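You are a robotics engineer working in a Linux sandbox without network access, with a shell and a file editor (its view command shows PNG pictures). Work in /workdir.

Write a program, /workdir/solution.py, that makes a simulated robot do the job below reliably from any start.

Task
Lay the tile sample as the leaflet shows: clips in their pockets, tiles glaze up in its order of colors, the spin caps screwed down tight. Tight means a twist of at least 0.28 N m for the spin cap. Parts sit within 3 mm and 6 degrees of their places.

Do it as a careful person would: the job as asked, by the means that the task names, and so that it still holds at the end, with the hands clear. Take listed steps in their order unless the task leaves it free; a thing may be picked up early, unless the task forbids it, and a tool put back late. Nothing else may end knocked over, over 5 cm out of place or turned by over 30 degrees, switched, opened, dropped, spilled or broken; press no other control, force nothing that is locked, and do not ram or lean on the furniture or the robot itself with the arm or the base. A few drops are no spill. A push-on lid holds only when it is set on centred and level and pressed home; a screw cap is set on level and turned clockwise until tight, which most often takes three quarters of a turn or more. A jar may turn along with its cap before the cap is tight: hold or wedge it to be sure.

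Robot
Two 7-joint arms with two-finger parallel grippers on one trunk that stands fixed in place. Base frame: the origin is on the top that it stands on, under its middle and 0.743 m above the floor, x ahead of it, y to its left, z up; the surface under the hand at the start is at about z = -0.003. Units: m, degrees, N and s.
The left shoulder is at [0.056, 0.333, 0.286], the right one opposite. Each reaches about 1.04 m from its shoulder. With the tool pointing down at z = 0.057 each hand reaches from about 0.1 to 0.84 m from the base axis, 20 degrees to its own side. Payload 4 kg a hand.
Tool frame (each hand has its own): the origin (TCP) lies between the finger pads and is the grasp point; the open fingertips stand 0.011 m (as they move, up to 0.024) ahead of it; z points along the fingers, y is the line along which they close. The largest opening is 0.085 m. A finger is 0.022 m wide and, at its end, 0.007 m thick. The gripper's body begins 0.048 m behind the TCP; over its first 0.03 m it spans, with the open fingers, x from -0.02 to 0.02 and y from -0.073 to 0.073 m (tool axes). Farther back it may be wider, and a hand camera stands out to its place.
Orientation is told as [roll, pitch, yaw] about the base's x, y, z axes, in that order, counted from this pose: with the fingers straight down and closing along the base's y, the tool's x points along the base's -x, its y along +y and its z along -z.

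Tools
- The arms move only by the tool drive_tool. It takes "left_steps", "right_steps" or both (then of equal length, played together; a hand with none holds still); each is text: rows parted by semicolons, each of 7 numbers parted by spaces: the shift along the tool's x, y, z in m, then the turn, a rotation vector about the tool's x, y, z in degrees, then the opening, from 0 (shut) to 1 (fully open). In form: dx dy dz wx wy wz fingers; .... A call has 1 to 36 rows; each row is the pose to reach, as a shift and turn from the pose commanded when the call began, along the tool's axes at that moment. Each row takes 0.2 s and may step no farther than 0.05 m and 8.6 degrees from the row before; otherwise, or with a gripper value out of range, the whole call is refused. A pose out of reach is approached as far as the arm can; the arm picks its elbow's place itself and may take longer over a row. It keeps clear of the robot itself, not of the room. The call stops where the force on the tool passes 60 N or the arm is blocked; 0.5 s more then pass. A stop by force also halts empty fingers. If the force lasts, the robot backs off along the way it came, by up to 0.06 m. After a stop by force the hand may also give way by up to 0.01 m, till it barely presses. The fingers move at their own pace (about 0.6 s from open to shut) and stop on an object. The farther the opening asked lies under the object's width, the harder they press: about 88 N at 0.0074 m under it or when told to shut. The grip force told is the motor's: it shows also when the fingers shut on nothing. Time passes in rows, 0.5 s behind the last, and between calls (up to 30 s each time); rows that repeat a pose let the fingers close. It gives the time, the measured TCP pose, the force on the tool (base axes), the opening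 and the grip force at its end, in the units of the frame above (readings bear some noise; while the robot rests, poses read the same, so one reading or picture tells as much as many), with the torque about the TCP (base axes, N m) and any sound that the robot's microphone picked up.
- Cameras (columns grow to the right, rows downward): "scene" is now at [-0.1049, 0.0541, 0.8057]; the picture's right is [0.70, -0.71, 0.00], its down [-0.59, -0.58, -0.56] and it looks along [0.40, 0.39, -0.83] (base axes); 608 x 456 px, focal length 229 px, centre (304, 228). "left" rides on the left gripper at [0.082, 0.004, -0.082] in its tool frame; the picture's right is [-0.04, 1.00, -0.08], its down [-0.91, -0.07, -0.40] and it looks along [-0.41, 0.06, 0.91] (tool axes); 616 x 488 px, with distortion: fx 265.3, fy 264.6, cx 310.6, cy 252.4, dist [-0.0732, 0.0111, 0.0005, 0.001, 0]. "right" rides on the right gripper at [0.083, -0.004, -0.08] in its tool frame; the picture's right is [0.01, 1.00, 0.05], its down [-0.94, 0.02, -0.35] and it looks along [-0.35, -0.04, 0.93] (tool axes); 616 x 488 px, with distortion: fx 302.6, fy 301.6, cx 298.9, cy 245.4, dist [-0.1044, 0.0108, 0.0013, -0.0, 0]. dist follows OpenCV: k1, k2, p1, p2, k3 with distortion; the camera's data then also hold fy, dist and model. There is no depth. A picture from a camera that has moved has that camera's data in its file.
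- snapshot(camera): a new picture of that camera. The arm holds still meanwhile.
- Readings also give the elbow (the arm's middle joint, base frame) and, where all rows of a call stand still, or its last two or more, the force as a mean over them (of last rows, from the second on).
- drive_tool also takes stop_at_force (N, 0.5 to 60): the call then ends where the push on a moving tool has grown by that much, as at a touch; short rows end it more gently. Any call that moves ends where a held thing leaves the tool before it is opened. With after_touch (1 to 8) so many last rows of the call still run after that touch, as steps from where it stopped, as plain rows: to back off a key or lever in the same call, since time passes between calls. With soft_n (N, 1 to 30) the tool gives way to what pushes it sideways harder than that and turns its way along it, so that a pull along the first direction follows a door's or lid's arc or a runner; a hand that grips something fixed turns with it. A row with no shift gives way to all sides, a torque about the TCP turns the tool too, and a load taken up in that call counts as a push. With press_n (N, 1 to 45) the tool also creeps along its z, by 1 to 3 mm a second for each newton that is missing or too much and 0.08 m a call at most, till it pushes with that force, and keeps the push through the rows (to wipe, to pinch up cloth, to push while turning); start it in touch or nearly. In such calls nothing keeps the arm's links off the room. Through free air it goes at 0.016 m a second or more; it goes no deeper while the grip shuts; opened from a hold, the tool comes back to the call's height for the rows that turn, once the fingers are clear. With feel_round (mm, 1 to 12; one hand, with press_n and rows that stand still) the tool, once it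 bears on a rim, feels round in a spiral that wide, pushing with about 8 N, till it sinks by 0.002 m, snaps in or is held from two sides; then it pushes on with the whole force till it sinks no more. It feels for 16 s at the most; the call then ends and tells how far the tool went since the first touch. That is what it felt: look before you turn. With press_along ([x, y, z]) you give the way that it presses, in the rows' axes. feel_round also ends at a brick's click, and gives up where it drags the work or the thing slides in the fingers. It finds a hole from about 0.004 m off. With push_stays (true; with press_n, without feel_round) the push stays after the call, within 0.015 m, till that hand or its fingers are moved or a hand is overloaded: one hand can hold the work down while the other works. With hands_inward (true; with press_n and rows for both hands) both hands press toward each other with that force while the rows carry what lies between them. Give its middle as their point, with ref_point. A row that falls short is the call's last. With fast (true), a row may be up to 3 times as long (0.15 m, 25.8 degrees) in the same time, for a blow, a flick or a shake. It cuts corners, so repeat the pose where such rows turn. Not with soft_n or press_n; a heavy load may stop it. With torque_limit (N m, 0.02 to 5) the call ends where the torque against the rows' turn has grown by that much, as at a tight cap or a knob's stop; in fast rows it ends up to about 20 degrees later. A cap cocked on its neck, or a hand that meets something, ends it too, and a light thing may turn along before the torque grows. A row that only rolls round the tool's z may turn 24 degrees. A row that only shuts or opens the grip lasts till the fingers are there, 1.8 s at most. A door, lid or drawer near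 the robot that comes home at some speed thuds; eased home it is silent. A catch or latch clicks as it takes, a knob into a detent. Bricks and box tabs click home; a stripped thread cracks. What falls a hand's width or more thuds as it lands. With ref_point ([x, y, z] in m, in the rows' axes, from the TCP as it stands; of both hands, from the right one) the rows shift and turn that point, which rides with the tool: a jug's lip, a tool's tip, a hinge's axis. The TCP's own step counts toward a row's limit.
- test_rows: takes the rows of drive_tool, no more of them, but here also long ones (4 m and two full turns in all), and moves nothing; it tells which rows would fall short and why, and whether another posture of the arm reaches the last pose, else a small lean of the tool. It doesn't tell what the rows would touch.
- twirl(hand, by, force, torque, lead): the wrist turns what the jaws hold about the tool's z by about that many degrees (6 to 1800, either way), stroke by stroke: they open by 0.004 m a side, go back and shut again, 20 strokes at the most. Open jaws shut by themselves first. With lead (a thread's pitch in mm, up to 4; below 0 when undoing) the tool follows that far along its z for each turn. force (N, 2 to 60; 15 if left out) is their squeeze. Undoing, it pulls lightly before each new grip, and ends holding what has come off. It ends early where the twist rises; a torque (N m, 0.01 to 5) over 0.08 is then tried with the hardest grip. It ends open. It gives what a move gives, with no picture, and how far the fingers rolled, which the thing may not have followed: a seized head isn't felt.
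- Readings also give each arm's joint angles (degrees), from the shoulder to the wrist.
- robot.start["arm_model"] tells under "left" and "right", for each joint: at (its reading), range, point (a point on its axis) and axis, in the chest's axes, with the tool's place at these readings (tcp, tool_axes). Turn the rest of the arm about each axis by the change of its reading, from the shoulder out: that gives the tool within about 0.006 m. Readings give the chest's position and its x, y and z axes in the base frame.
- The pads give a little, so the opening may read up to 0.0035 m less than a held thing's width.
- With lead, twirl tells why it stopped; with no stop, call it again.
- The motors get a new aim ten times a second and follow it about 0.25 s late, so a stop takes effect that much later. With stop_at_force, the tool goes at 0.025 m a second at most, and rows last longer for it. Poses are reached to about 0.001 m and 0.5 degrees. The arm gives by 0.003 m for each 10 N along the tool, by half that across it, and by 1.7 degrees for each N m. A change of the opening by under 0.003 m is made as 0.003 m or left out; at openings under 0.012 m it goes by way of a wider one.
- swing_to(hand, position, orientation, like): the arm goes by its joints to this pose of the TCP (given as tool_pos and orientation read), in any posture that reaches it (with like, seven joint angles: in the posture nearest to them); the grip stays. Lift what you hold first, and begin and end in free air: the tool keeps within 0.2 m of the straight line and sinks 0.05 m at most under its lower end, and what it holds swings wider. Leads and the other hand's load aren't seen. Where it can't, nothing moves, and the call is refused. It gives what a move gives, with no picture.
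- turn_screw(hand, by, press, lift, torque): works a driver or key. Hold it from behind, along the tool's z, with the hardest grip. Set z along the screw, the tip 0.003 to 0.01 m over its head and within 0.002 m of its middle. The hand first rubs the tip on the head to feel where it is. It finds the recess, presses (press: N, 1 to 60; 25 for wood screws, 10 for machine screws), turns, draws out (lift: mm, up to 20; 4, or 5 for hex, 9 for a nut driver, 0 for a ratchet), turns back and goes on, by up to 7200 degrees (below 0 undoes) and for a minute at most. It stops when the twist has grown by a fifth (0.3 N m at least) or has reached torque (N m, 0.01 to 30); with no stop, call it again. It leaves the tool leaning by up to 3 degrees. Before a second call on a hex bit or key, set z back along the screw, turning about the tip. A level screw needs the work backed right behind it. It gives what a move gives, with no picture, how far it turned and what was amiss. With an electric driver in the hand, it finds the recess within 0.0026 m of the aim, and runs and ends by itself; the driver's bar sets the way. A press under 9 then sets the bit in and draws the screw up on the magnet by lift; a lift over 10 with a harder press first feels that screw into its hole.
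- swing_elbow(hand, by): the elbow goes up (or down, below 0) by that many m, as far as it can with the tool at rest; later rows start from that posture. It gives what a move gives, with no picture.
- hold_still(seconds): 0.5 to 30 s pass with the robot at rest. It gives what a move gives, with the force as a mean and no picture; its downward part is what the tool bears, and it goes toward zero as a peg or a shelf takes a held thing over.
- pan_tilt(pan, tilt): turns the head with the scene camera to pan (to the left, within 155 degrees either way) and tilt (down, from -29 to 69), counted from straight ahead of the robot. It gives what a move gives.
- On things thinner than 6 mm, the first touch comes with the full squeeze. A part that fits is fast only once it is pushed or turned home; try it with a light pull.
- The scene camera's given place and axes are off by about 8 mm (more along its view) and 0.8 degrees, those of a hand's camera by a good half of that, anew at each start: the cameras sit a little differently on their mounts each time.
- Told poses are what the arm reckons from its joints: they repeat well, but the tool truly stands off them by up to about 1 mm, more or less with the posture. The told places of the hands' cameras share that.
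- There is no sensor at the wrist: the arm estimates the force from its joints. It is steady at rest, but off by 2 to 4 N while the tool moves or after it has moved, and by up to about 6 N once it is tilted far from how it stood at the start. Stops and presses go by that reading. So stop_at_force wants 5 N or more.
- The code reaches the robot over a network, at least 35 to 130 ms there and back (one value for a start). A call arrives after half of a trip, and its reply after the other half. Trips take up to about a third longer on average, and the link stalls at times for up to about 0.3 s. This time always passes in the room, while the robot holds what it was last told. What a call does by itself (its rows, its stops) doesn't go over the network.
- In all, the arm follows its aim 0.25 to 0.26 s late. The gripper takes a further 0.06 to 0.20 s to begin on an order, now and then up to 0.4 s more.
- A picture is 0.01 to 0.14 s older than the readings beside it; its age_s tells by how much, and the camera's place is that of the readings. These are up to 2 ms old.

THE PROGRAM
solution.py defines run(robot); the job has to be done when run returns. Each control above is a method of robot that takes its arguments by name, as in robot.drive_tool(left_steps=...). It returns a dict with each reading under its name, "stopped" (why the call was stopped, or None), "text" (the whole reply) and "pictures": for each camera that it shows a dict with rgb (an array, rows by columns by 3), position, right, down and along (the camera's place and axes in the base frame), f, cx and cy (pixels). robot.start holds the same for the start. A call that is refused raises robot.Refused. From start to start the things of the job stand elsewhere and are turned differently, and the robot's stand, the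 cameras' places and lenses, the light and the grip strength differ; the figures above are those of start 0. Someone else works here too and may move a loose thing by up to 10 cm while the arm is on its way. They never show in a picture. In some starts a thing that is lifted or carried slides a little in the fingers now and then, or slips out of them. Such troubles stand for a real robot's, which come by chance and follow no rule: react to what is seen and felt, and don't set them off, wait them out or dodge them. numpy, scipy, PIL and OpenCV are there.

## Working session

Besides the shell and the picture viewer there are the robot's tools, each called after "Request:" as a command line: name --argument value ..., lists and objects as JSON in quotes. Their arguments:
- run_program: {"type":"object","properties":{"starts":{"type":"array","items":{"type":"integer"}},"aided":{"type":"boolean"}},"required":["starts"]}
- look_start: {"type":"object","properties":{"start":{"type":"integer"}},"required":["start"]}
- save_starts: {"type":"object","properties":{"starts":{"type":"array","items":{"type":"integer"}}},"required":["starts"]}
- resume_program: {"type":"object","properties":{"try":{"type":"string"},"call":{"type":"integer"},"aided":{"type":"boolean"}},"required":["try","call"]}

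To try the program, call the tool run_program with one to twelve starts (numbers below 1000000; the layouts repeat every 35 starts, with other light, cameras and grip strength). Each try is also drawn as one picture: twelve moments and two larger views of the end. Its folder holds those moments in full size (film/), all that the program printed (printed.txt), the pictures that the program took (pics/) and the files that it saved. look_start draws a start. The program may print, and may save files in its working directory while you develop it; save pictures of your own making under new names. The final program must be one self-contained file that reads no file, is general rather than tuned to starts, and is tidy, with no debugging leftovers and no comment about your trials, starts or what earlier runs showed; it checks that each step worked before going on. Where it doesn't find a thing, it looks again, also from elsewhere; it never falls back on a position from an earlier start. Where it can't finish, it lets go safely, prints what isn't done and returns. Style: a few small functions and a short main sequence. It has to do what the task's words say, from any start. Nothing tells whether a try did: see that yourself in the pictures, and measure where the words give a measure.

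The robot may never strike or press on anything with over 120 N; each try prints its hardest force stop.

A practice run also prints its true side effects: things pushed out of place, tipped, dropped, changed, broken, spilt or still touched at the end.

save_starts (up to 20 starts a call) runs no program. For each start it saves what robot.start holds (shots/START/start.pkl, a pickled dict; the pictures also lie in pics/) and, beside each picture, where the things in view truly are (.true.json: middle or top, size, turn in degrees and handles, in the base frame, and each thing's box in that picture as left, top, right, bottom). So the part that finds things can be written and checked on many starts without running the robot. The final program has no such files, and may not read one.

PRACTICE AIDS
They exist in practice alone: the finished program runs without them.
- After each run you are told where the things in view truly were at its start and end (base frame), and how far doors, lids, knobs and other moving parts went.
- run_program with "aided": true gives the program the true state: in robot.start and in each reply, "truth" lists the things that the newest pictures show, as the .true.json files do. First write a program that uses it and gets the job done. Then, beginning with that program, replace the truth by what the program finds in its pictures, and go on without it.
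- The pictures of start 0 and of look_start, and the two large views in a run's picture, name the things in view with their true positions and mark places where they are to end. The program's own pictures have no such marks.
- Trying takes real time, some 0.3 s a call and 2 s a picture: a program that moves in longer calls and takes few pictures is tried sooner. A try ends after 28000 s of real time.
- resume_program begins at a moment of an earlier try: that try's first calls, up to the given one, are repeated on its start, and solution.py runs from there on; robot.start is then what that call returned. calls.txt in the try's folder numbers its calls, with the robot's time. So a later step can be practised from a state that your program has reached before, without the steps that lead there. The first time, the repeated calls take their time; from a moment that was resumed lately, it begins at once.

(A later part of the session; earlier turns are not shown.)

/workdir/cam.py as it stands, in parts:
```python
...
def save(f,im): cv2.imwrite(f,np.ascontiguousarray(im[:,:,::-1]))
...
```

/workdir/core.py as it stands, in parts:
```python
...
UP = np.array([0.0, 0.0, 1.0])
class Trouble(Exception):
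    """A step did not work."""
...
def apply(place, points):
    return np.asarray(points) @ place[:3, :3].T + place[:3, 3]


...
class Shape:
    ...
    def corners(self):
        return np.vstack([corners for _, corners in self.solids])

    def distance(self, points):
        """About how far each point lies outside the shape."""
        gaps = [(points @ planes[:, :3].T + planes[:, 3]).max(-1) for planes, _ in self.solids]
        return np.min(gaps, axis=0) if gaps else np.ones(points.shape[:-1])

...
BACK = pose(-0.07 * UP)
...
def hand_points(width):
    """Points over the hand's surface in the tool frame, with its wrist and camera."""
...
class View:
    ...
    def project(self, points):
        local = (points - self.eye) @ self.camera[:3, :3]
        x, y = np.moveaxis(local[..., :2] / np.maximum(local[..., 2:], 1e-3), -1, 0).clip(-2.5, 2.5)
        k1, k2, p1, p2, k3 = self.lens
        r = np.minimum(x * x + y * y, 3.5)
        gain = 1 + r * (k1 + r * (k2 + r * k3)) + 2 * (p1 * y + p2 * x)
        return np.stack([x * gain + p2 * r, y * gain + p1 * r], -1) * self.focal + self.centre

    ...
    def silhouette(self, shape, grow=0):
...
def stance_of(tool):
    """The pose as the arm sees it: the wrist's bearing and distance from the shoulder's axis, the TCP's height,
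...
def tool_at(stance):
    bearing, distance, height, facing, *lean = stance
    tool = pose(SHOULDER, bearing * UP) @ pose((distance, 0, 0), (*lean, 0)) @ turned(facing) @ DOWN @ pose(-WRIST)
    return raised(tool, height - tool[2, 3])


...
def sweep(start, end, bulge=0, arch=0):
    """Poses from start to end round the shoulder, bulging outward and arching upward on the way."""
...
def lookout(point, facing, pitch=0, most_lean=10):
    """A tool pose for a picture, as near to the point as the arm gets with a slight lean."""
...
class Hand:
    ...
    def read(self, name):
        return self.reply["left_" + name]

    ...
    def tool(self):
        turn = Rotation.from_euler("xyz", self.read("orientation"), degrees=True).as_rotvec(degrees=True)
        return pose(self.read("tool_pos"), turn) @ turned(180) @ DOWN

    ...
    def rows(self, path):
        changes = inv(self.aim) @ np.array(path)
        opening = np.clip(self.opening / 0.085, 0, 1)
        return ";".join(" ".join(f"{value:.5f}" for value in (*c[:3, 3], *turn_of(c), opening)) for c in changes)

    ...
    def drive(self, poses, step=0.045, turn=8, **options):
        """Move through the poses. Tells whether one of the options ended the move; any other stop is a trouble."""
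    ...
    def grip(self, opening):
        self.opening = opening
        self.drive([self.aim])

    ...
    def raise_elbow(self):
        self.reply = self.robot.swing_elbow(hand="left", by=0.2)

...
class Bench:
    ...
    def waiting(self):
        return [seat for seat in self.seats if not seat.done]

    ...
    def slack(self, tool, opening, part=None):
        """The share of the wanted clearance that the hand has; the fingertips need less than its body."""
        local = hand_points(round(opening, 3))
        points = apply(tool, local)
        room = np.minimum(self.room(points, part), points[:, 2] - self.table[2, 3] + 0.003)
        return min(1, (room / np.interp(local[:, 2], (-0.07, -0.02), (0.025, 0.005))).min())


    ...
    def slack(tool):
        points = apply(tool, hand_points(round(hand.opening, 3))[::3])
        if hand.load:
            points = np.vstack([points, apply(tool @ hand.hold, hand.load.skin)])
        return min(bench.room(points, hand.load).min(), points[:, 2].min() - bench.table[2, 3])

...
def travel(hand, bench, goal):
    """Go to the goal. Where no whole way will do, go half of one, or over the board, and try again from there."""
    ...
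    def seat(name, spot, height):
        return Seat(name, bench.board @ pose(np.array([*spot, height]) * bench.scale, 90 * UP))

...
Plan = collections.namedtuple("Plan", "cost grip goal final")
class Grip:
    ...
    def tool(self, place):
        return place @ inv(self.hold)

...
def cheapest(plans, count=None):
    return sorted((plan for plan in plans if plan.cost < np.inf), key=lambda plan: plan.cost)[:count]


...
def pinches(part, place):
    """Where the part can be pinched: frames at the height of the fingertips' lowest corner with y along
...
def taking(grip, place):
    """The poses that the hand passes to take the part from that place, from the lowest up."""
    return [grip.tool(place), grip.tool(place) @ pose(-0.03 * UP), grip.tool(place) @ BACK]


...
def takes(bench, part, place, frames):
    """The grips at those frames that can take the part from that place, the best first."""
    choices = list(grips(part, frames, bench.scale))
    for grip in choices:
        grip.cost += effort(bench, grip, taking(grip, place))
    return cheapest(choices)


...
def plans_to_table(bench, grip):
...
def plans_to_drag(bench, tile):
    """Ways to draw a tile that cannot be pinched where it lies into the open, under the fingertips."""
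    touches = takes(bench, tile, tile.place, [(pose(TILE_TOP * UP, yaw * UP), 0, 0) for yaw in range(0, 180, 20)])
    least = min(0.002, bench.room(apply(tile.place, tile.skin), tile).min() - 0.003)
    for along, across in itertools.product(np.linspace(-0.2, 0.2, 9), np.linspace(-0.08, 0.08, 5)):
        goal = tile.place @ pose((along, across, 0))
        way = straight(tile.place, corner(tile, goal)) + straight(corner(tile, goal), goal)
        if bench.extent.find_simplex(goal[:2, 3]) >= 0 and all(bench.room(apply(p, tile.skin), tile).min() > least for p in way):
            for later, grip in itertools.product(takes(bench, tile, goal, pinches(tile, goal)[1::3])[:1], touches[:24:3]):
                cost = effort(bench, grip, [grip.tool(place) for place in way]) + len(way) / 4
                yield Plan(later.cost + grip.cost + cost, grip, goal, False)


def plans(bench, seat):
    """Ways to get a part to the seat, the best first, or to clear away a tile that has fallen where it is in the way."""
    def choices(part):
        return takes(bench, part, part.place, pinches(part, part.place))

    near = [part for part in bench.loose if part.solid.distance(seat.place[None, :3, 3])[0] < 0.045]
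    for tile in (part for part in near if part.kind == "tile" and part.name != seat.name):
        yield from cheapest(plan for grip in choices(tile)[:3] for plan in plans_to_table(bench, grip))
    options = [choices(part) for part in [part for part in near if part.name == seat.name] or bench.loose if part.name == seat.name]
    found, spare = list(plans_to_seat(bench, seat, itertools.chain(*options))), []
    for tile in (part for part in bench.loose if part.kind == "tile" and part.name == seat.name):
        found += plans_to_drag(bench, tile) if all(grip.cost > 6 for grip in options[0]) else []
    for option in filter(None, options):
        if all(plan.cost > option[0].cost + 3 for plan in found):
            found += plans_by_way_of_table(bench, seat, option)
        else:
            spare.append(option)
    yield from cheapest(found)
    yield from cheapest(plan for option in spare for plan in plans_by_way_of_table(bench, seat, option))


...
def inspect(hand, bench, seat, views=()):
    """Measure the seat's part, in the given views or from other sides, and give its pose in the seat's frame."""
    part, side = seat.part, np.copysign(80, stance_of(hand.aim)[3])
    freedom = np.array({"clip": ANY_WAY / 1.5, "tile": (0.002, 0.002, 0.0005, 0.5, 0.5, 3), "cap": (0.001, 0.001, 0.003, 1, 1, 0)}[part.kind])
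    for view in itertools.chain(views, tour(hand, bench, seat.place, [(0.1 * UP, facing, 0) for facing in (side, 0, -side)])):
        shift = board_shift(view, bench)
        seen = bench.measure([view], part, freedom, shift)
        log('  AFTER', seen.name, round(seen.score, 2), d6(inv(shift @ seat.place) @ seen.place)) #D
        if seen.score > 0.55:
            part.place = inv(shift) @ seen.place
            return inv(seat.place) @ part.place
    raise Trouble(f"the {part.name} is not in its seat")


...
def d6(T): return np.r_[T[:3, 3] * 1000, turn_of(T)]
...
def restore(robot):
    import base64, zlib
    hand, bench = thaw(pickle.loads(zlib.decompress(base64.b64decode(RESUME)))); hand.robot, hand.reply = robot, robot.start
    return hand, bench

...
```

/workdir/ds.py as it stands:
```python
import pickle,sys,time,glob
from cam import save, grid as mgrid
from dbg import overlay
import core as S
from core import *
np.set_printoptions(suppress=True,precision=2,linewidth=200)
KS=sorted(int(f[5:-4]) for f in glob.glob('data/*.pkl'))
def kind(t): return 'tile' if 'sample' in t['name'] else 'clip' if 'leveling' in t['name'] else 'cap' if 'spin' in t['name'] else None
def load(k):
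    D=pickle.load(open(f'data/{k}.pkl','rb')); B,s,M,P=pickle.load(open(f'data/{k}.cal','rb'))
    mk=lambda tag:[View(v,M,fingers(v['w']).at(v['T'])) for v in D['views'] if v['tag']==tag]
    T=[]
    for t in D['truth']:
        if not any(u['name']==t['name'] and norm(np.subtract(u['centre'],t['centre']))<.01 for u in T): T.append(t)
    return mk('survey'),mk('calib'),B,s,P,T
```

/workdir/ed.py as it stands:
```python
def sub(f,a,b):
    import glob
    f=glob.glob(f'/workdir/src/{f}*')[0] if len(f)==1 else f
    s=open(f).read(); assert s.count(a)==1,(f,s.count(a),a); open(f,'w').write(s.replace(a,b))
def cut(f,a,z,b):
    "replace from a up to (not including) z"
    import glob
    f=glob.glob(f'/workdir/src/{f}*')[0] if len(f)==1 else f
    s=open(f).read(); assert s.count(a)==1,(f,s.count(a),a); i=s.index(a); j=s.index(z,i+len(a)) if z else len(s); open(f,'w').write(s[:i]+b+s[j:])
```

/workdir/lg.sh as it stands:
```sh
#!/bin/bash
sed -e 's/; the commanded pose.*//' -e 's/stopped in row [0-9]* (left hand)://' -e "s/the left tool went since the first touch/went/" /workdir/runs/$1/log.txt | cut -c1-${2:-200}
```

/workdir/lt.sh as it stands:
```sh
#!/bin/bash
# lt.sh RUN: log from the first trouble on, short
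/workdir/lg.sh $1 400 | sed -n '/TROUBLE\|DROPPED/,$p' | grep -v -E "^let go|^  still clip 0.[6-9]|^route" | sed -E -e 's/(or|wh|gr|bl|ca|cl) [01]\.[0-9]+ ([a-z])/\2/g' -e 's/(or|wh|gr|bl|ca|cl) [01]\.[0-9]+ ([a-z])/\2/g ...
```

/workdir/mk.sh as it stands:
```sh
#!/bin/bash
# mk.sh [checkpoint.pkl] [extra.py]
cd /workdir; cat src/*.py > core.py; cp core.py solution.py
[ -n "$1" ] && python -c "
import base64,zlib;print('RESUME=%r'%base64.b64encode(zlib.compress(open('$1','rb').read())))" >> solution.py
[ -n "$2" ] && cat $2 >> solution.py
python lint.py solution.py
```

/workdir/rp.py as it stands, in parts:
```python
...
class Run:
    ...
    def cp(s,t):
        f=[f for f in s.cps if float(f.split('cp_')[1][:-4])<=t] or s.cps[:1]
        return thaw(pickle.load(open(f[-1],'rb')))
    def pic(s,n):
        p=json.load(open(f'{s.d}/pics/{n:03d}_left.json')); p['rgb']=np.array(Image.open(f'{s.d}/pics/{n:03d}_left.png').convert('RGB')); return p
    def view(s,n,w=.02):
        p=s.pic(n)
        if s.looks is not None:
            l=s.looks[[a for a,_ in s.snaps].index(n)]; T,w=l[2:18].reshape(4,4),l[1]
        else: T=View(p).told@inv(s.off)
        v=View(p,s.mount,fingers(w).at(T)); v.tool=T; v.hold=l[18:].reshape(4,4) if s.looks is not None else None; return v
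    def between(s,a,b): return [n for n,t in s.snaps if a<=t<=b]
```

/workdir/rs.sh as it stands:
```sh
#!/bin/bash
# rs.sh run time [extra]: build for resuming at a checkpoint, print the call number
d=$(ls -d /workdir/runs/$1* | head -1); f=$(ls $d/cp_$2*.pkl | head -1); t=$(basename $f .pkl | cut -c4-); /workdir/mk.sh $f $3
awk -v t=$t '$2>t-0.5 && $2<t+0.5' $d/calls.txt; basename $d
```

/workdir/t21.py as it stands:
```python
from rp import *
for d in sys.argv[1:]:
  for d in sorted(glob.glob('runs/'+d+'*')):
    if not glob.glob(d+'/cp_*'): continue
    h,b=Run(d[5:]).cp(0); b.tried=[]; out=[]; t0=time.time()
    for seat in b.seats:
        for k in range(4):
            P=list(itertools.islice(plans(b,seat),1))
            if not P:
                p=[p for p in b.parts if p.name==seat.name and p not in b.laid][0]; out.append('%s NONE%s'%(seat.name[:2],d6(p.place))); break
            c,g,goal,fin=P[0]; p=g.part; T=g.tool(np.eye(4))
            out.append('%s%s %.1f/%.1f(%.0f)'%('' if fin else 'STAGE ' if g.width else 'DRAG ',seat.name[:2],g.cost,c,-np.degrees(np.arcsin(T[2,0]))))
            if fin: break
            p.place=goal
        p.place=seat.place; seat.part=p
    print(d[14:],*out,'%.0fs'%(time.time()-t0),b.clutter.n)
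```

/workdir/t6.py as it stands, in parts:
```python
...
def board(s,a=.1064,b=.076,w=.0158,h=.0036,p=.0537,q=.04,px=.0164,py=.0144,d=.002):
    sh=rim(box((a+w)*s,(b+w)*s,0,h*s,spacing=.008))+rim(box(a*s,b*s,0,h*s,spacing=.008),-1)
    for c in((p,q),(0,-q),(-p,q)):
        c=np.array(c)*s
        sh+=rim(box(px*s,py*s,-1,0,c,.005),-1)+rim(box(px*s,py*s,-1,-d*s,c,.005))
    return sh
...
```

```bash
cd /workdir && ./lt.sh 035_start34 150 | tail -n +91 | grep -E "^(PLAN|TROUBLE|parts|DROP)|RUBB" | cut -c1-120 | head -40; echo -----;  ./lt.sh 035_start26 190 | grep -vE "gripped|held|press|square|touch|seen cl" | head -70
```

```text
PLAN fetch clip final 0.2 0.9 w 0.0026 pitch 10 [-64.8 424.2 40.5 -35.2 5.8 8.2] [5.5 272.8 61.3 84.3 -9.9 1.0] 1374.0
TROUBLE the clip does not sink into its pocket 1470.3
PLAN put down clip STAGE 0 0.7 w 0.0032 pitch 10 [-63.7 361.9 40.3 -16.3 2.8 9.7] 1476.1
parts wh 0.80 [343.2 369.8 13.8 2. -0.6 102.8] ca 0.97
PLAN fetch clip final 0.2 0.9 w 0.0026 pitch 10 [-63.9 358.6 40.6 -16.8 2.9 9.6] [5.5 272.8 61.3 84.3 -9.9 1.0] 1608.7
TROUBLE the clip does not sink into its pocket 1711.0
PLAN put down clip STAGE 0 0.6 w 0.0032 pitch 10 [-47.8 361.5 40.9 27.8 -4.6 8.8] 1715.5
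parts wh 0.81 [343.8 366.2 14.4 1.5 -1.5 102.9] ca 0.97
PLAN fetch white tile STAGE 0.4 1.0 w 0.0511 pitch 5 [-2.3 293.8 41.1 -74.8 6.7 1.6] [78.5 294.9 24.0 1.5 -0.1 5.0] 1828
PLAN fetch clip final 0.2 0.9 w 0.0026 pitch 10 [-48.0 359.5 40.6 27.6 -4.6 8.9] [5.5 272.8 61.3 84.3 -9.9 1.0] 1868.7
PLAN fetch white tile final 0.0 0.2 w 0.0511 pitch 5 [78.5 284.9 24.0 1.5 -0.1 5.0] [7.3 301.5 46.7 82.5 -4.9 0.7] 1930.
TROUBLE the held thing left the tool
parts ca 0.99 ca 0.97
PLAN fetch white tile final 0.7 1.7 w 0.0511 pitch 20 [71.7 374.0 25.6 9.6 -3.3 19.7] [21.8 322.4 48.4 68.0 -18.5 7.5] 2
PLAN fetch orange tile final 0.3 1.9 w 0.0511 pitch 10 [51.0 380.7 24.5 45.0 -7.1 7.1] [17.3 256.0 47.5 72.5 -9.5 3.0] 2
PLAN fetch blue tile final 1.9 5.5 w 0.0511 pitch 30 [45.3 557.1 25.6 44.4 -21.0 21.4] [-41.8 252.9 48.7 -48.4 22.4 19.9
DROPPED blue tile [119.1 241.5 45.5 0.1 -0.0 90.0]
TROUBLE dropped 1 2229.2
parts ca 0.97
PLAN fetch blue tile final 4.2 7.8 w 0.0511 pitch 30 [48.0 583.5 25.7 42.1 -20.1 22.3] [-41.8 252.9 48.7 -48.4 22.4 19.9
PLAN fetch cap final 0.0 0.1 w 0.0278 pitch 0 [-28.2 306.8 30.5 -2.5 0.0 -0.0] [8.9 330.5 55.6 -39.2 0.0 0.0] 2413.5
DROPPED cap [53.5 -12.4 65.4 -0.1 0.4 82.1]
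TROUBLE dropped 0 2445.0
parts ca 0.88
PLAN fetch cap final 0.0 0.1 w 0.0278 pitch 0 [-0.4 321.6 56.9 -5.6 0.4 -0.3] [8.9 330.5 55.6 -39.2 0.0 0.0] 2540.0
TROUBLE END 2581.3
-----
DROPPED clip [43.5 5.9 56.9 0.3 0.0 93.5]
TROUBLE dropped 3 275.2
parts gr 0.95 ca 0.91 ca 0.87
PLAN fetch clip final 0.1 0.2 w 0.0023 pitch 0 [-35.5 325.7 54.3 -53.2 0.2 -0.1] [-30.3 323.5 60.0 -57.1 0.0 0.0] 385.8
 AFTER clip 0.8 [0.3 -0.4 -0.5 0.3 0.4 -0.2]
PLAN fetch clip final 0.1 0.1 w 0.0023 pitch 0 [-69.5 391.5 40.3 45.0 0.0 0.0] [-46.0 334.4 60.0 -41.4 0.0 0.0] 434.7
 AFTER clip 0.78 [0.1 0.4 -0.7 0.1 0.3 0.2]
PLAN fetch clip final 0.2 0.5 w 0.0023 pitch 10 [-69.5 536.9 41.8 46.2 -7.2 6.9] [-51.0 287.9 61.6 -36.4 5.9 8.1] 488.4
 AFTER clip 0.8 [0.3 -0.3 -0.4 0.3 0.1 1.1]
PLAN fetch green tile final 3.2 6.6 w 0.047 pitch 35 [-13.7 258.5 28.3 25.7 -15.2 31.5] [-51.9 511.5 50.0 -35.5 20.3 28.6] 567.3
 seen green tile 1.0 [0.5 -0.1 0.1 0.0 0.0 0.0]
 seen green tile 0.98 [-0.1 -0.0 0.1 0.0 0.0 -0.1]
 AFTER green tile 1.0 [0.4 0.4 -0.1 -0.0 0.2 0.3]
 probe -0.3 [-0.0 -0.0 0.0]
 probe -0.1 [-0.0 -0.0 0.0]
PLAN fetch white tile final 1.2 2.3 w 0.047 pitch 20 [3.0 267.7 28.5 -8.5 2.9 19.8] [-50.9 413.9 50.0 -36.5 11.9 16.1] 646.5
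 seen white tile 1.0 [0.1 0.1 0.1 0.0 -0.0 0.1]
 seen white tile 1.0 [-0.3 0.2 0.1 0.0 -0.0 0.0]
DROPPED white tile [27.3 13.7 59.8 -0.2 0.6 93.5]
TROUBLE dropped 2 676.8
 still clip 0.52 [-0.2 3.1 2.0 -0.2 -0.3 -1.5]
parts wh 0.85 [310.1 138.9 15.4 -0. -0.7 95.6] ca 0.88
 AFTER clip 0.82 [0.1 2.8 0.2 0.3 -0.2 -1.5]
PLAN fetch clip final 0.3 0.4 w 0.0023 pitch 0 [-46.2 334.8 52.2 -42.7 -0.1 0.4] [-46.0 334.4 60.0 -41.4 0.0 0.0] 799.0
 AFTER clip 0.92 [0.4 0.5 -0.1 -0.2 -0.1 0.4]
PLAN fetch white tile STAGE 0.0 1.0 w 0.0 pitch 0 [-38.1 314.2 48.8 -6.3 0.7 -0.1] [-43.6 286.6 48.4 -0.7 0.7 -0.0] 873.8
 seen white tile 1.0 [2.0 -1.5 0.7 1.5 -0.8 1.2]
 seen white tile 1.0 [0.0 -0.1 -0.1 -0.6 -0.3 -0.0]
PLAN fetch white tile final 0.2 0.3 w 0.047 pitch 0 [-43.6 286.6 41.4 -40.8 0.7 -0.0] [-38.3 325.9 47.5 -49.1 0.0 0.0] 928.3
 seen white tile 0.27 [-9.8 3.1 -1.2 -0.6 3.2 -2.9]
TROUBLE the white tile is not where it was 935.1
 still clip 0.27 [0.1 -0.5 -0.7 -0.1 0.2 0.6]
parts wh 0.85 [302.8 143.3 15.6 1.8 -1. 106.9] ca 0.90
 AFTER clip 0.82 [-0.1 0.5 -0.1 -0.9 -0.1 0.4]
PLAN fetch white tile final 3.2 3.4 w 0.047 pitch -5 [-34.1 285.0 43.1 -39.0 -2.2 -2.4] [-32.9 302.4 48.4 -54.5 -4.1 -2.9] 1021.1
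 seen white tile 1.0 [0.3 0.3 0.6 -0.1 0.7 -0.0]
 seen white tile 1.0 [-0.1 0.1 -0.3 -0.6 0.1 -0.0]
 AFTER white tile 1.0 [0.1 0.8 0.7 -0.3 -0.1 0.3]
 probe -0.3 [-0.0 -0.0 0.0]
 probe -0.3 [-0.0 -0.0 0.0]
PLAN fetch orange tile final 0.1 0.1 w 0.047 pitch 0 [5.3 301.9 25.9 58.1 -0.0 0.0] [-44.8 289.6 47.5 -42.6 0.0 0.0] 1084.4
 seen orange tile 1.0 [-0.3 0.5 0.0 0.0 0.0 -0.1]
 seen orange tile 0.96 [0.2 0.1 0.1 0.0 0.0 0.1]
 AFTER orange tile 0.9 [-0.5 0.3 0.0 -0.4 0.5 -0.0]
 probe -0.2 [-0.0 -0.0 0.0]
 probe -0.2 [-0.0 -0.0 1.1]
PLAN fetch blue tile final 7.2 7.4 w 0.047 pitch 10 [8.1 559.7 27.4 -0.5 0.1 10.0] [-61.4 332.4 49.1 -26.0 4.4 9.0] 1158.3
NO ROUTE [8.1 571.8 96.3 -0.5 0.1 10.0] h
NO ROUTE [8.1 571.8 96.3 -0.5 0.1 10.0] h
NO ROUTE [8.1 571.8 96.3 -0.5 0.1 10.0] h
NO ROUTE [8.1 571.8 96.3 -0.5 0.1 10.0] h
NO ROUTE [8.1 571.8 96.3 -0.5 0.1 10.0] h
NO ROUTE [8.1 571.8 96.3 -0.5 0.1 10.0] h
TROUBLE there is no clear way for the hand 1171.5
parts ca 0.86
PLAN fetch blue tile final 8.9 9.2 w 0.047 pitch 10 [8.1 559.4 27.4 -0.5 0.1 10.0] [-61.4 332.4 49.1 -26.0 4.4 9.0] 1272.4
NO ROUTE [8.1 571.6 96.3 -0.5 0.1 10.0] h
NO ROUTE [8.1 571.6 96.3 -0.5 0.1 10.0] h
NO ROUTE [8.1 571.6 96.3 -0.5 0.1 10.0] h
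NO ROUTE [8.1 571.6 96.3 -0.5 0.1 10.0] h
NO ROUTE [8.1 571.6 96.3 -0.5 0.1 10.0] h
NO ROUTE [8.1 571.6 96.3 -0.5 0.1 10.0] h
TROUBLE there is no clear way for the hand 1296.5
parts ca 0.86
PLAN fetch blue tile final 8.7 9.4 w 0.047 pitch -5 [8.2 486.1 26.6 -0.6 -0.1 -5.0] [-54.6 268.3 48.4 -32.8 -2.7 -4.2] 1398.3
 seen blue tile 0.98 [0.3 -0.2 0.1 0.0 0.0 -0.1]
 seen blue tile 0.96 [0.5 0.0 0.1 0.0 0.0 0.1]
DROPPED blue tile [-73.2 3.1 112.9 -0.0 -0.2 -88.5]
TROUBLE dropped 1 1443.0
parts ca 0.89
```

```bash
cd /workdir && cat > t45.py <<'E'
from rp import *
r=Run('035_start26'); h,b=r.cp(1160); p=[p for p in b.parts if p.name=='blue tile'][0]
print(d6(p.place), b.stand.corners().round(3).tolist())
T=takes(b,p,p.place,pinches(p,p.place))
for g in T[:6]:
    t=g.tool(p.place); P=apply(t,hand_points(round(g.opening,3))); dc=b.clutter.query(P); i=dc[0].argmin()
    print(round(g.cost,1),stance_of(t),[round(b.slack(x,g.opening,p),2) for x in taking(g,p.place)],'stand',b.stand.distance(P).min().round(3),'clutter',dc[0].min().round(3),b.clutter.data[dc[1][i]])
D=cheapest(plans_to_drag(b,p)); print([(round(d.cost,1),d6(inv(p.place)@d.goal)[:2]) for d in D[:4]])
o=Image.new('RGB',(1232,488))
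ns=r.between(0,200)
for i,n in enumerate((ns[3],ns[6])):
    v=r.view(n); im=r.pic(n)['rgb'].copy()
    for q in v.project(b.clutter.data[::2]): cv2.circle(im,tuple(np.int32(q+.5)),0,(255,0,0),-1)
    im[cv2.Canny(np.uint8(v.silhouette(b.stand))*255,50,100)>0]=(0,0,255)
    o.paste(Image.fromarray(im),(i*616,0))
o.save('o.png')
E
python t45.py; ./lt.sh 035_start26 190 | grep -A14 "dropped 1" | cut -c1-160
```

```text
[529.33 397.38  -0.54  -0.     0.     7.54] [[0.486, -0.094, -0.002], [0.635, -0.083, 0.258], [0.678, -0.08, -0.004], [0.457, 0.316, -0.002], [0.606, 0.327, 0.258], [0.649, 0.33, -0.004]]
5.6 [  8.54   0.3    0.03  -1.    -0.44 -24.99] [np.float64(0.45), 1, 1] stand 0.007 clutter 0.504 [ 0.41 -0.19  0.12]
7.0 [ 8.06  0.58  0.03 -0.52  0.14 15.  ] [np.float64(0.23), np.float64(0.25), np.float64(0.27)] stand 0.005 clutter 0.54 [ 0.41 -0.19  0.12]
7.0 [ 8.05  0.59  0.03 -0.51  0.13 15.  ] [np.float64(0.25), np.float64(0.27), np.float64(0.3)] stand 0.006 clutter 0.544 [ 0.41 -0.19  0.12]
7.2 [ 8.07  0.56  0.03 -0.54  0.09 10.  ] [np.float64(0.24), np.float64(0.25), np.float64(0.27)] stand 0.006 clutter 0.542 [ 0.41 -0.19  0.12]
7.3 [ 8.08  0.55  0.03 -0.55  0.1  10.  ] [np.float64(0.21), np.float64(0.22), np.float64(0.24)] stand 0.005 clutter 0.538 [ 0.41 -0.19  0.12]
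7.3 [ 8.06  0.57  0.03 -0.53  0.09 10.  ] [np.float64(0.26), np.float64(0.27), np.float64(0.29)] stand 0.006 clutter 0.546 [ 0.41 -0.19  0.12]
[(np.float64(1.5), array([-100.,    0.])), (np.float64(1.5), array([-100.,    0.])), (np.float64(1.8), array([-150.,    0.])), (np.float64(1.8), array([-150.,    0.]))]
TROUBLE dropped 1 1443.0
parts ca 0.89
 unreachable 0
TROUBLE there is no way to fetch the part 1557.3
parts ca 0.90
 AFTER blue tile 0.94 [-10.8 -1.0 2.0 0.3 1.2 -0.3]
 probe 0.1 [0.0 -0.0 8.5]
 RUBBED [-1.8 10.6 0.0] [0.8, -1.3, 11.9]
 AFTER blue tile 0.92 [-2.5 0.0 0.4 -0.3 0.1 0.0]
 probe 0.1 [-0.0 -0.0 9.8]
 probe 2.9 [-0.0 -0.0 0.0]
 RUBBED [-0.1 2.5 0.0] [-0.6, -1.3, 9.0]
 AFTER blue tile 0.98 [0.6 -0.7 0.2 -0.3 0.3 -0.1]
 probe -0.3 [0.0 -0.0 10.1]
 probe -0.1 [-0.0 -0.0 -0.0]
```

View /workdir/o.png

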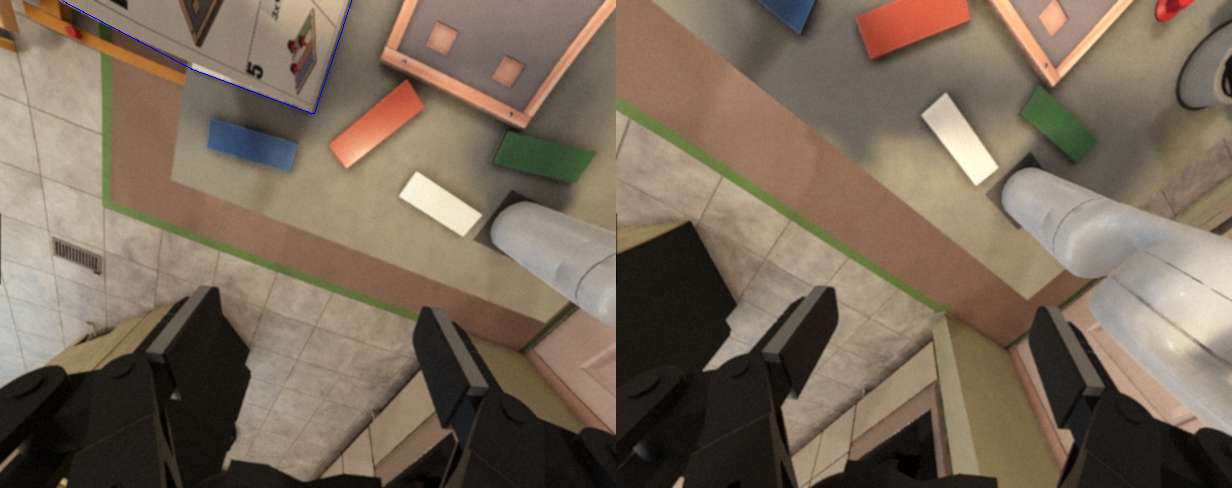

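```bash
cd /workdir && python - <<'E'
from ed import *
sub('h','all(grip.cost > 6 for grip in options[0])','all(grip.cost > 4 for grip in options[0])')
sub('h','yield Plan(later.cost + grip.cost + cost, grip, goal, False)','yield Plan(later.cost + grip.cost + cost + 2, grip, goal, False)')
sub('h','''for plan in plans_to_table(bench, grip))
    options''','''for plan in plans_to_table(bench, grip))
        yield from cheapest(plans_to_drag(bench, tile))
    options''')
sub('i','''    raise Trouble(f"the {part.name} is not in its seat")''','''    if part.kind != "cap" and not seat.done:
        seat.part = None
    raise Trouble(f"the {part.name} is not in its seat")''')
E
./mk.sh; cat > t46.py <<'E'
from rp import *
for d,t in (('035_start34',783),('035_start34',989),('035_start26',800)):
    r=Run(d); h,b=r.cp(t); t0=time.time()
    P=list(itertools.islice(plans(b,b.waiting[0]),3))
    print([(p.grip.part.name,p.grip.width,round(p.cost,1),d6(inv(p.grip.part.place)@p.goal)[:2]) for p in P],time.time()-t0)
E
python t46.py; python t21.py 035
```

```text
[('white tile', np.float64(0.05105202431710414), np.float64(2.6), array([-263.92,  145.57])), ('white tile', np.float64(0.05105202431710414), np.float64(2.6), array([-263.92,  145.57])), ('white tile', np.float64(0.05105202431710414), np.float64(2.6), array([261.94, 134.99]))] 4.732964515686035
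[('white tile', np.float64(0.05105202431710414), np.float64(1.9), array([248.67, 187.51])), ('white tile', np.float64(0.05105202431710414), np.float64(1.9), array([256.55, 124.75])), ('white tile', np.float64(0.05105202431710414), np.float64(1.9), array([248.67, 187.51]))] 4.129619121551514
[('white tile', np.float64(0.0), np.float64(3.0), array([-0., 40.])), ('white tile', np.float64(0.0), np.float64(3.0), array([-0., 40.])), ('white tile', np.float64(0.0), np.float64(3.1), array([-0., 40.]))] 29.890267848968506
19 cl 0.0/0.1(-0) cl 1.2/1.8(15) STAGE cl 1.8/5.4(-25) cl 0.0/0.2(-0) gr 0.1/0.2(-0) wh 0.3/0.5(5) STAGE or 2.4/6.2(30) or 0.0/0.1(-0) DRAG bl 1.5/6.9(25) bl 0.9/1.2(10) ca 0.0/0.1(-0) ca 0.0/0.1(-0) ca 0.0/0.2(-0) 52s 7321
26 cl 0.0/0.1(-0) cl 0.1/0.1(-0) cl 0.2/0.5(10) gr 3.2/6.5(35) wh 1.2/2.7(20) or 0.1/0.2(-0) DRAG bl 0.1/3.5(-0) bl 0.0/0.2(5) ca 0.0/0.1(-0) ca 0.0/0.1(-0) ca 0.2/0.5(10) 42s 5908
27 cl 0.0/0.1(-0) cl 0.1/0.2(-0) cl 1.7/2.4(-15) gr 0.1/0.1(-0) wh 0.4/0.5(5) STAGE or 2.7/7.4(35) or 0.1/0.2(-0) bl 1.5/2.1(15) ca 0.0/0.1(0) ca 0.0/0.2(-5) ca 0.7/1.1(-10) 45s 6208
29 cl 0.0/0.1(-0) cl 2.3/2.4(-5) cl 1.8/3.3(25) gr 5.1/7.3(30) wh 0.6/0.7(5) or 0.1/0.2(-0) bl 2.4/3.9(25) ca 0.0/0.1(0) ca 0.0/0.1(0) ca 0.1/0.4(5) 41s 6822
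3 cl 1.3/2.4(20) cl 1.8/4.0(30) cl 5.4/9.8(35) gr 0.0/0.2(-0) wh 0.1/0.2(-0) or 0.4/1.6(15) DRAG bl 1.4/7.2(30) bl 1.1/4.3(25) ca 0.0/0.1(-0) ca 0.0/0.2(5) ca 1.0/1.6(15) 45s 3999
31 cl 0.1/0.3(5) cl 0.1/0.2(-0) cl 1.7/3.3(25) gr 0.1/0.3(5) wh 0.5/1.2(15) or 0.1/0.2(-0) bl 0.5/1.2(15) ca 0.0/0.1(-0) ca 0.0/0.1(-0) ca 1.6/2.6(20) 30s 4160
34 cl 0.1/0.2(-0) cl 0.6/1.3(15) cl 1.4/2.9(20) gr 0.1/0.3(5) wh 0.5/1.2(15) or 0.2/1.9(10) bl 1.9/5.5(30) ca 0.0/0.1(0) ca 0.5/1.1(15) ca 1.5/3.2(25) 26s 5131
6 cl 0.0/0.1(-0) cl 0.0/0.1(-0) cl 0.1/0.2(-0) DRAG gr 0.8/5.6(20) gr 0.4/0.6(5) wh 0.1/0.2(-0) or 0.3/0.4(5) bl 0.3/0.4(5) ca 0.0/0.1(0) ca 0.1/0.2(0) ca 0.4/0.7(-10) 43s 8692
```

```bash
cd /workdir && cat t30.py; python t30.py 035_start34 | head -32; grep -c unreachable runs/03[25]*/log.txt | tr '\n' ' '
```

```text
from rp import *
import sys
for d in sys.argv[1:]:
    r=Run(d); print(d)
    for f in r.cps:
        h,b=thaw(pickle.load(open(f,'rb')))
        print(int(h.reply['clock']), np.round(stance_of(h.aim)*(1,1e3,1e3,1,1,1)).astype(int), np.round(h.reply['left_joint angles']).astype(int), np.round(np.array(h.reply['left_elbow'])*1e3).astype(int))
035_start34
205 [  3 272  91  60   0   0] [  0  19   4 136  -4  25 -55] [198 334 683]
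346 [  2 270 402 -90   0   0] [-5 -6 -2 95  0 91 90] [ 16 332 704]
419 [  9 330 121  81   0   0] [ -1  20  10 124  -6  36 -74] [203 338 681]
421 [  9 330 109  80   0   0] [ -2  22  10 125  -6  34 -73] [215 340 677]
486 [-21 287 122 -69  10   3] [ -6  20 -34 130  31  42  39] [198 352 683]
488 [ -6 273 109 -80   0   0] [-23  20 -37 133  24  32  54] [189 392 682]
571 [ 35 265 121  55 -12   8] [-19  15  20 136 -26  42 -31] [165 371 691]
574 [ 13 265 110  80   0   8] [  5  16  23 136 -10  37 -68] [181 325 689]
612 [  6 355  94  84  -5   0] [  7  26  18 122 -22  36 -63] [246 313 663]
639 [ -7 365 101   0   0   0] [  4  26  -4 119   3  35  -3] [245 323 664]
758 [  2 271 402 -90   0   0] [-7 -6 -4 94  0 91 91] [ 17 330 704]
781 [ -6 273 109 -80   0   0] [  0  16  -7 134   4  30  76] [177 336 690]
957 [  2 273 402 -90   0   0] [-5 -6 -2 94  0 91 90] [ 18 332 705]
1132 [  2 271 402 -90   0   0] [-7 -6 -4 94  0 91 91] [ 17 330 704]
1284 [  2 270 402 -90   0   0] [-8 -6 -5 95  0 91 91] [ 16 329 704]
1370 [-41 283  98 -59 -24 -14] [  7  33 -45 134  -3   4  59] [284 308 641]
1577 [  2 271 402 -90   0   0] [-4 -6 -1 95  0 91 90] [ 16 333 704]
1797 [  2 271 402 -90   0   0] [-4 -6 -1 95  0 91 91] [ 17 333 704]
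1867 [ 79 293  80   2   0   5] [-54  25  33 134 -24  32  26] [161 478 667]
1926 [  8 275 122  81 -10   1] [  3  15  13 134 -23  36 -60] [171 330 692]
1929 [ -6 273 109  80   0   0] [ 18  16  14 134  -8  30 -72] [176 298 689]
2036 [  2 271 402 -90   0   0] [-6 -6 -2 94  0 91 91] [ 16 331 704]
2094 [ 22 321  99  68 -19   7] [ -5  25  23 128 -40  45 -30] [242 351 665]
2124 [ -9 312 101   0   0   0] [ 12  21   5 128  -4  30   4] [211 302 678]
2164 [ 20 261 100  70 -12   4] [ -2  18  24 138 -33  35 -36] [195 339 684]
2193 [-12 266 101   1   0   5] [ 14  17   4 136  -1  32   1] [181 305 688]
2310 [  2 271 402 -90   0   0] [-6 -6 -3 94  0 91 91] [ 17 331 704]
2380 [-42 251 100 -48  22  19] [ 40  24  -2 141  35  42  17] [193 227 671]
2412 [ 21 259 103   0   0  13] [ -8  18  17 138  -7  38  10] [187 353 686]
2530 [  2 270 402 -90   0   0] [-4 -6 -1 95  0 91 90] [ 16 332 704]
2581 [  9 333 142 -39   0   0] [-22  18 -16 121   8  42  31] [178 383 686]
runs/032_start0/log.txt:1 runs/032_start10/log.txt:0 runs/032_start16/log.txt:1 runs/032_start2/log.txt:0 runs/032_start30/log.txt:1 runs/032_start32/log.txt:2 runs/032_start4/log.txt:0 runs/032_start6/log.txt:0 runs/032_start7/log.txt:1 runs/032_start9/log.txt:1 runs/035_start19/log.txt:0 runs/035_start26/log.txt:1 runs/035_start27/log.txt:0 runs/035_start29/log.txt:2 runs/035_start3/log.txt:3 runs/035_start31/log.txt:3 runs/035_start34/log.txt:7 runs/035_start6/log.txt:0 
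```

```bash
cd /workdir && cat > t46.py <<'E'
from rp import *
r=Run('035_start34'); h,b=r.cp(783)
P=list(itertools.islice(plans(b,b.waiting[0]),200))
for g in dict.fromkeys(p.grip for p in P):
    p=next(p for p in P if p.grip is g); print(g.part.name,g.width,round(p.cost,1),stance_of(g.tool(g.part.place)),stance_of(g.tool(p.goal)))
t=P[0].grip.part
for g in takes(b,t,t.place,pinches(t,t.place))[:12]: print(round(g.cost,1),stance_of(g.tool(t.place)))
s=pickle.load(open('shots/0/start.pkl','rb')); print([j['range'] for j in s['arm_model']['left']['joints']] if 'joints' in s['arm_model']['left'] else s['arm_model']['left'])
E
python t46.py; grep -h -B1 "unreachable (" runs/035*/log.txt | grep -v "^--" | cut -c1-150 | head -30
```

```text
white tile 0.05105202431710414 2.6 [18.38  0.3   0.04 81.34 -3.35  1.55] [-50.35   0.38   0.02  10.35  -0.9    4.92]
white tile 0.05105202431710414 2.7 [23.49  0.31  0.04 76.27 -8.05  3.03] [-49.65   0.41   0.02   9.65  -1.68   9.86]
white tile 0.05105202431710414 3.1 [ 28.34   0.31   0.04  71.47 -12.51   5.29] [-49.05   0.43   0.02   9.05  -2.36  14.81]
2.0 [18.38  0.3   0.04 81.34 -3.35  1.55]
2.0 [23.49  0.31  0.04 76.27 -8.05  3.03]
2.2 [ 28.34   0.31   0.04  71.47 -12.51   5.29]
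2.4 [ 32.84   0.32   0.04  67.02 -16.66   8.2 ]
2.7 [ 36.94   0.33   0.04  62.96 -20.49  11.64]
3.2 [ 40.64   0.35   0.04  59.31 -24.    15.49]
3.2 [ 18.38   0.3    0.04 -98.66  -3.35   1.55]
3.6 [ 43.92   0.36   0.04  56.08 -27.22  19.62]
3.8 [  23.49    0.31    0.04 -103.73   -8.05    3.03]
3.9 [13.09  0.3   0.04 86.59  1.51  0.94]
3.9 [16.49  0.3   0.04 83.23 -3.4   1.44]
4.3 [ 46.81   0.37   0.04  53.23 -30.21  23.96]
{'at': [-50.1, 5.9, 24.36, 98.18, -2.54, 76.46, -105.08], 'range': [[-175.0, 175.0], [-126.0, 126.0], [-175.0, 175.0], [2.0, 145.0], [-175.0, 175.0], [-117.0, 117.0], [-175.0, 175.0]], 'point': [[0.06, 0.33, -0.1283], [0.0559, 0.3334, 0.0], [0.0648, 0.3541, 0.2093], [0.0848, 0.369, 0.4183], [0.1437, 0.5629, 0.3692], [0.1706, 0.6623, 0.3444], [0.1709, 0.6622, 0.177]], 'axis': [[0.0, 0.0, -1.0], [-0.7672, 0.6415, 0.0], [0.0659, 0.0788, 0.9947], [-0.962, 0.2696, 0.0424], [0.2528, 0.9388, -0.2342], [-0.9657, 0.2598, -0.0007], [0.0007, -0.0002, -1.0]], 'slides': [False, False, False, False, False, False, False], 'tcp': [0.171, 0.6622, 0.0349], 'tool_axes': [[-1.0, -0.0003, -0.0007], [-0.0003, 1.0, -0.0002], [0.0007, -0.0002, -1.0]]}
PLAN fetch clip final 1.8 4.0 w 0.0026 pitch 30 [9.3 271.1 40.8 16.1 -8.3 28.8] [40.7 403.0 61.8 54.4 -24.4 17.5] 238.6 real 403
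  unreachable (row 18: joint 4, 7 at its end (1 is at the shoulder); short by 0.01 m and 162.0 degrees; another posture of t 3
PLAN fetch clip final 4.1 5.1 w 0.0131 pitch 20 [-26.0 266.3 40.7 25.9 -8.7 18.0] [3.6 382.1 61.7 1.6 -0.5 20.0] 421.1 real 644
  unreachable (row 19: joint 6, 7 at its end (1 is at the shoulder); short by 0.002 m and 11.0 degrees; another posture of t 8
PLAN fetch blue tile final 11.7 15.8 w 0.0523 pitch 35 [38.0 254.1 24.4 -28.7 16.8 30.7] [-38.9 260.8 47.7 -45.9 25.1 24.4] 1152.5 real 1282
  unreachable (row 22: joint 4 at its end (1 is at the shoulder); short by 0.009 m and 210.0 degrees; another posture of the 2
PLAN fetch white tile final 5.4 5.7 w 0.049 pitch -5 [42.2 252.0 22.3 -134.8 -3.5 3.5] [-8.2 348.8 44.6 -86.0 -5.0 -0.3] 784.8 real 1061
  unreachable (row 16: joint 6, 7 at its end (1 is at the shoulder); short by 0.005 m and 46.0 degrees; another posture of t 21
PLAN fetch orange tile final 2.3 2.7 w 0.049 pitch 10 [12.1 408.0 22.9 -107.7 9.5 -3.0] [-25.9 317.9 45.3 -68.3 9.3 3.7] 1002.0 real 1264
  unreachable (row 17: joint 6, 7 at its end (1 is at the shoulder); short by 0.006 m and 64.0 degrees; another posture of t 21
PLAN fetch blue tile final 2.3 2.9 w 0.049 pitch 15 [13.3 282.7 23.6 -104.5 14.5 -3.8] [-35.0 282.7 45.9 -59.1 12.9 7.7] 1206.0 real 1508
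  unreachable (row 18: joint 6, 7 at its end (1 is at the shoulder); short by 0.004 m and 44.0 degrees; another posture of t 3
PLAN fetch clip final 1.5 1.9 w 0.0026 pitch 10 [-21.4 407.9 40.6 99.8 -9.9 -1.7] [-17.6 284.5 61.3 -72.6 9.6 3.0] 422.4 real 653
  unreachable (row 16: the arm would meet the robot's body; short by 0.005 m and 90.0 degrees; another posture of the arm re 2
PLAN fetch clip final 0.2 0.5 w 0.0026 pitch 5 [-10.9 301.5 53.5 -82.3 3.9 5.5] [-12.1 277.4 60.7 -78.1 4.9 1.1] 782.1 real 1065
  unreachable (row 20: joint 6, 7 at its end (1 is at the shoulder); short by 0.002 m and 10.0 degrees; another posture of t 19
PLAN fetch clip final 0.2 0.9 w 0.0026 pitch 10 [-50.6 367.9 40.6 11.4 -2.0 9.8] [5.5 272.8 61.3 84.3 -9.9 1.0] 988.2 real 1305
  unreachable (row 20: joint 6, 7 at its end (1 is at the shoulder); short by 0.001 m and 13.0 degrees; another posture of t 35
PLAN fetch clip final 0.2 0.9 w 0.0026 pitch 10 [-60.8 363.3 40.6 0.4 -0.1 10.0] [5.5 272.8 61.3 84.3 -9.9 1.0] 1163.6 real 1542
  unreachable (row 20: joint 6, 7 at its end (1 is at the shoulder); short by 0.001 m and 13.0 degrees; another posture of t 35
PLAN fetch clip STAGE 2.5 7.2 w 0.0026 pitch -65 [-25.9 521.9 30.6 22.2 -12.5 36.5] [-40.5 283.4 40.6 -59.5 -24.1 -14.2] 1315.3 real 1728
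  unreachable (row 20: joint 6, 7 at its end (1 is at the shoulder); short by 0.001 m and 13.0 degrees; another posture of t 35
PLAN fetch clip final 0.2 0.9 w 0.0026 pitch 10 [-64.8 424.2 40.5 -35.2 5.8 8.2] [5.5 272.8 61.3 84.3 -9.9 1.0] 1374.0 real 1807
  unreachable (row 15: joint 6, 7 at its end (1 is at the shoulder); short by 0.002 m and 22.0 degrees; another posture of t 35
PLAN fetch clip final 0.2 0.9 w 0.0026 pitch 10 [-63.9 358.6 40.6 -16.8 2.9 9.6] [5.5 272.8 61.3 84.3 -9.9 1.0] 1608.7 real 2046
  unreachable (row 20: joint 6, 7 at its end (1 is at the shoulder); short by 0.002 m and 11.0 degrees; another posture of t 35
```

```bash
cd /workdir && cat > x_reach.py <<'E'
def run(robot):
    hand, bench = restore(robot)
    def test(st, arch=0.1):
        T = tool_at(st); path = sweep(hand.aim, T @ BACK, 0, arch) + [T @ BACK, T]
        t = robot.test_rows(left_steps=hand.rows(path[::-(len(path) // 36 + 1)][::-1]))['text']
        print('  ', st[3], arch, len(path), t[:230] if 'fall short' in t else 'ok')
    J = lambda: print(np.round(stance_of(hand.aim) * (1, 1e3, 1e3, 1, 1, 1)), np.round(hand.read('joint angles')))
    for k in range(3):
        hand.raise_elbow(); J()
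        test([18.38, .3, .04, 81.3, -3.35, 1.55]); test([18.38, .3, .04, 81.3, -3.35, 1.55], 0); test([0, .35, .045, 94, 0, 0], 0)
        travel(hand, bench, lookout(bench.board[:3, 3] + 0.15 * UP, (0, 60, 80)[k]))
    for f in range(85, 130, 5):
        try: hand.drive([lookout(bench.board[:3, 3] + 0.15 * UP, f)])
        except Trouble: print(hand.reply['text'][:200]); J(); break
        J()
E
./rs.sh 035_start34 781 x_reach.py
```

```text
618 781.2 s hold_still
619 781.2 s snapshot
035_start34
```

Request:
resume_program --try "035_start34" --call 618 --aided true

```text
start 34: the program ran to its end; ended at 800 s after 27 calls; force stops 0; side effects: sb white was dropped, not set down; picture: runs/036_start34/film.png
truly, at the start (base frame, m): green sample tile middle [0.385, 0.556, 0.002], turned 90.0 degrees; white sample tile middle [0.08, 0.528, 0.002], turned -123.0 degrees; orange sample tile middle [0.307, 0.56, 0.002], turned 96.0 degrees; blue sample tile middle [0.452, 0.546, 0.002], turned 90.0 degrees; leveling clip middle [0.221, 0.007, 0.02], turned 168.0 degrees; leveling clip middle [0.43, 0.126, 0.02], turned 79.0 degrees; leveling clip middle [0.176, 0.139, 0.02], turned 66.0 degrees; spin cap middle [0.332, 0.185, 0.01], turned -16.0 degrees; spin cap middle [0.133, 0.222, 0.01], turned 34.0 degrees; spin cap middle [0.083, 0.132, 0.01], turned 108.0 degrees; gooseneck spout middle [0.441, -0.061, 0.104], turned 180.0 degrees; soap pump middle [0.338, -0.093, 0.042], turned -160.0 degrees; blue valve cartridge middle [0.276, -0.114, 0.036], turned -90.0 degrees; red valve cartridge middle [0.216, -0.114, 0.036], turned -90.0 degrees; tile leaflet middle [0.606, 0.327, 0.126], turned -90.0 degrees; bonnet nut middle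 [0.264, -0.235, 0.005], turned -99.0 degrees
truly, at the end (base frame, m): green sample tile middle [0.415, 0.341, 0.017], turned 90.0 degrees; white sample tile middle [0.351, 0.365, 0.019], turned -80.0 degrees; orange sample tile middle [0.307, 0.56, 0.002], turned 96.0 degrees; blue sample tile middle [0.452, 0.546, 0.002], turned 90.0 degrees; leveling clip middle [0.386, 0.382, 0.033], turned -90.0 degrees; leveling clip middle [0.33, 0.3, 0.034], turned -92.0 degrees; leveling clip middle [0.277, 0.381, 0.033], turned -90.0 degrees; spin cap middle [0.332, 0.185, 0.01], turned -16.0 degrees; spin cap middle [0.133, 0.222, 0.01], turned 34.0 degrees; spin cap middle [0.083, 0.132, 0.01], turned 108.0 degrees; tile leaflet middle [0.606, 0.327, 0.126], turned -90.0 degrees; spout ring middle [0.229, -0.654, 0.007], turned -90.0 degrees; trim bell middle [0.319, -0.654, 0.014], turned -90.0 degrees; gooseneck spout middle [0.441, -0.061, 0.104], turned 180.0 degrees; trim bell middle [0.409, -0.655, 0.014], turned -90.0 degrees
[ -6. 273. 109. -80.  -0.   0.] [ -0.  16.  -7. 134.   4.  30.  76.]
   81.3 0.1 45 left hand would fall short: row 20, 21, 22, 23 (row 20: joint 6, 7 at its end (1 is at the shoulder); short by 0.001 m and 11.0 degrees; another posture of the arm reaches the last pose)
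   81.3 0 38 left hand would fall short: row 16, 17, 18, 19 (row 16: joint 6, 7 at its end (1 is at the shoulder); short by 0.001 m and 13.0 degrees; another posture of the arm reaches the last pose)
   94 0 41 left hand would fall short: row 20, 21 (row 20: joint 6, 7 at its end (1 is at the shoulder); short by 0.001 m and 7.0 degrees; another posture of the arm reaches the last pose)
[  2. 272. 162.   0.  -0.  -0.] [  7.   8.  11. 130.  -3.  43.   4.]
   81.3 0.1 27 ok
   81.3 0 20 ok
   94 0 23 ok
[  2. 272. 162.  60.  -0.  -0.] [ 14.   8.  19. 130.  -4.  43. -55.]
   81.3 0.1 16 ok
   81.3 0 9 ok
   94 0 10 ok
[  2. 272. 162.  85.  -0.  -0.] [ 17.   8.  22. 130.  -4.  43. -79.]
[  2. 272. 162.  90.  -0.  -0.] [ 17.   8.  22. 130.  -5.  43. -84.]
[  2. 272. 162.  95.   0.  -0.] [ 18.   8.  23. 130.  -5.  43. -88.]
[  2. 272. 162. 100.   0.  -0.] [ 18.   8.  24. 130.  -5.  42. -94.]
[  2. 272. 162. 105.   0.  -0.] [ 19.   8.  24. 130.  -5.  42. -98.]
[  2. 272. 162. 110.   0.  -0.] [  20.    8.   25.  130.   -5.   42. -103.]
[  2. 272. 162. 115.   0.  -0.] [  20.    8.   26.  130.   -5.   42. -108.]
[  2. 272. 162. 120.   0.  -0.] [  21.    8.   26.  130.   -5.   43. -113.]
[  2. 272. 162. 125.   0.  -0.] [  22.    8.   27.  130.   -5.   43. -118.]
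```

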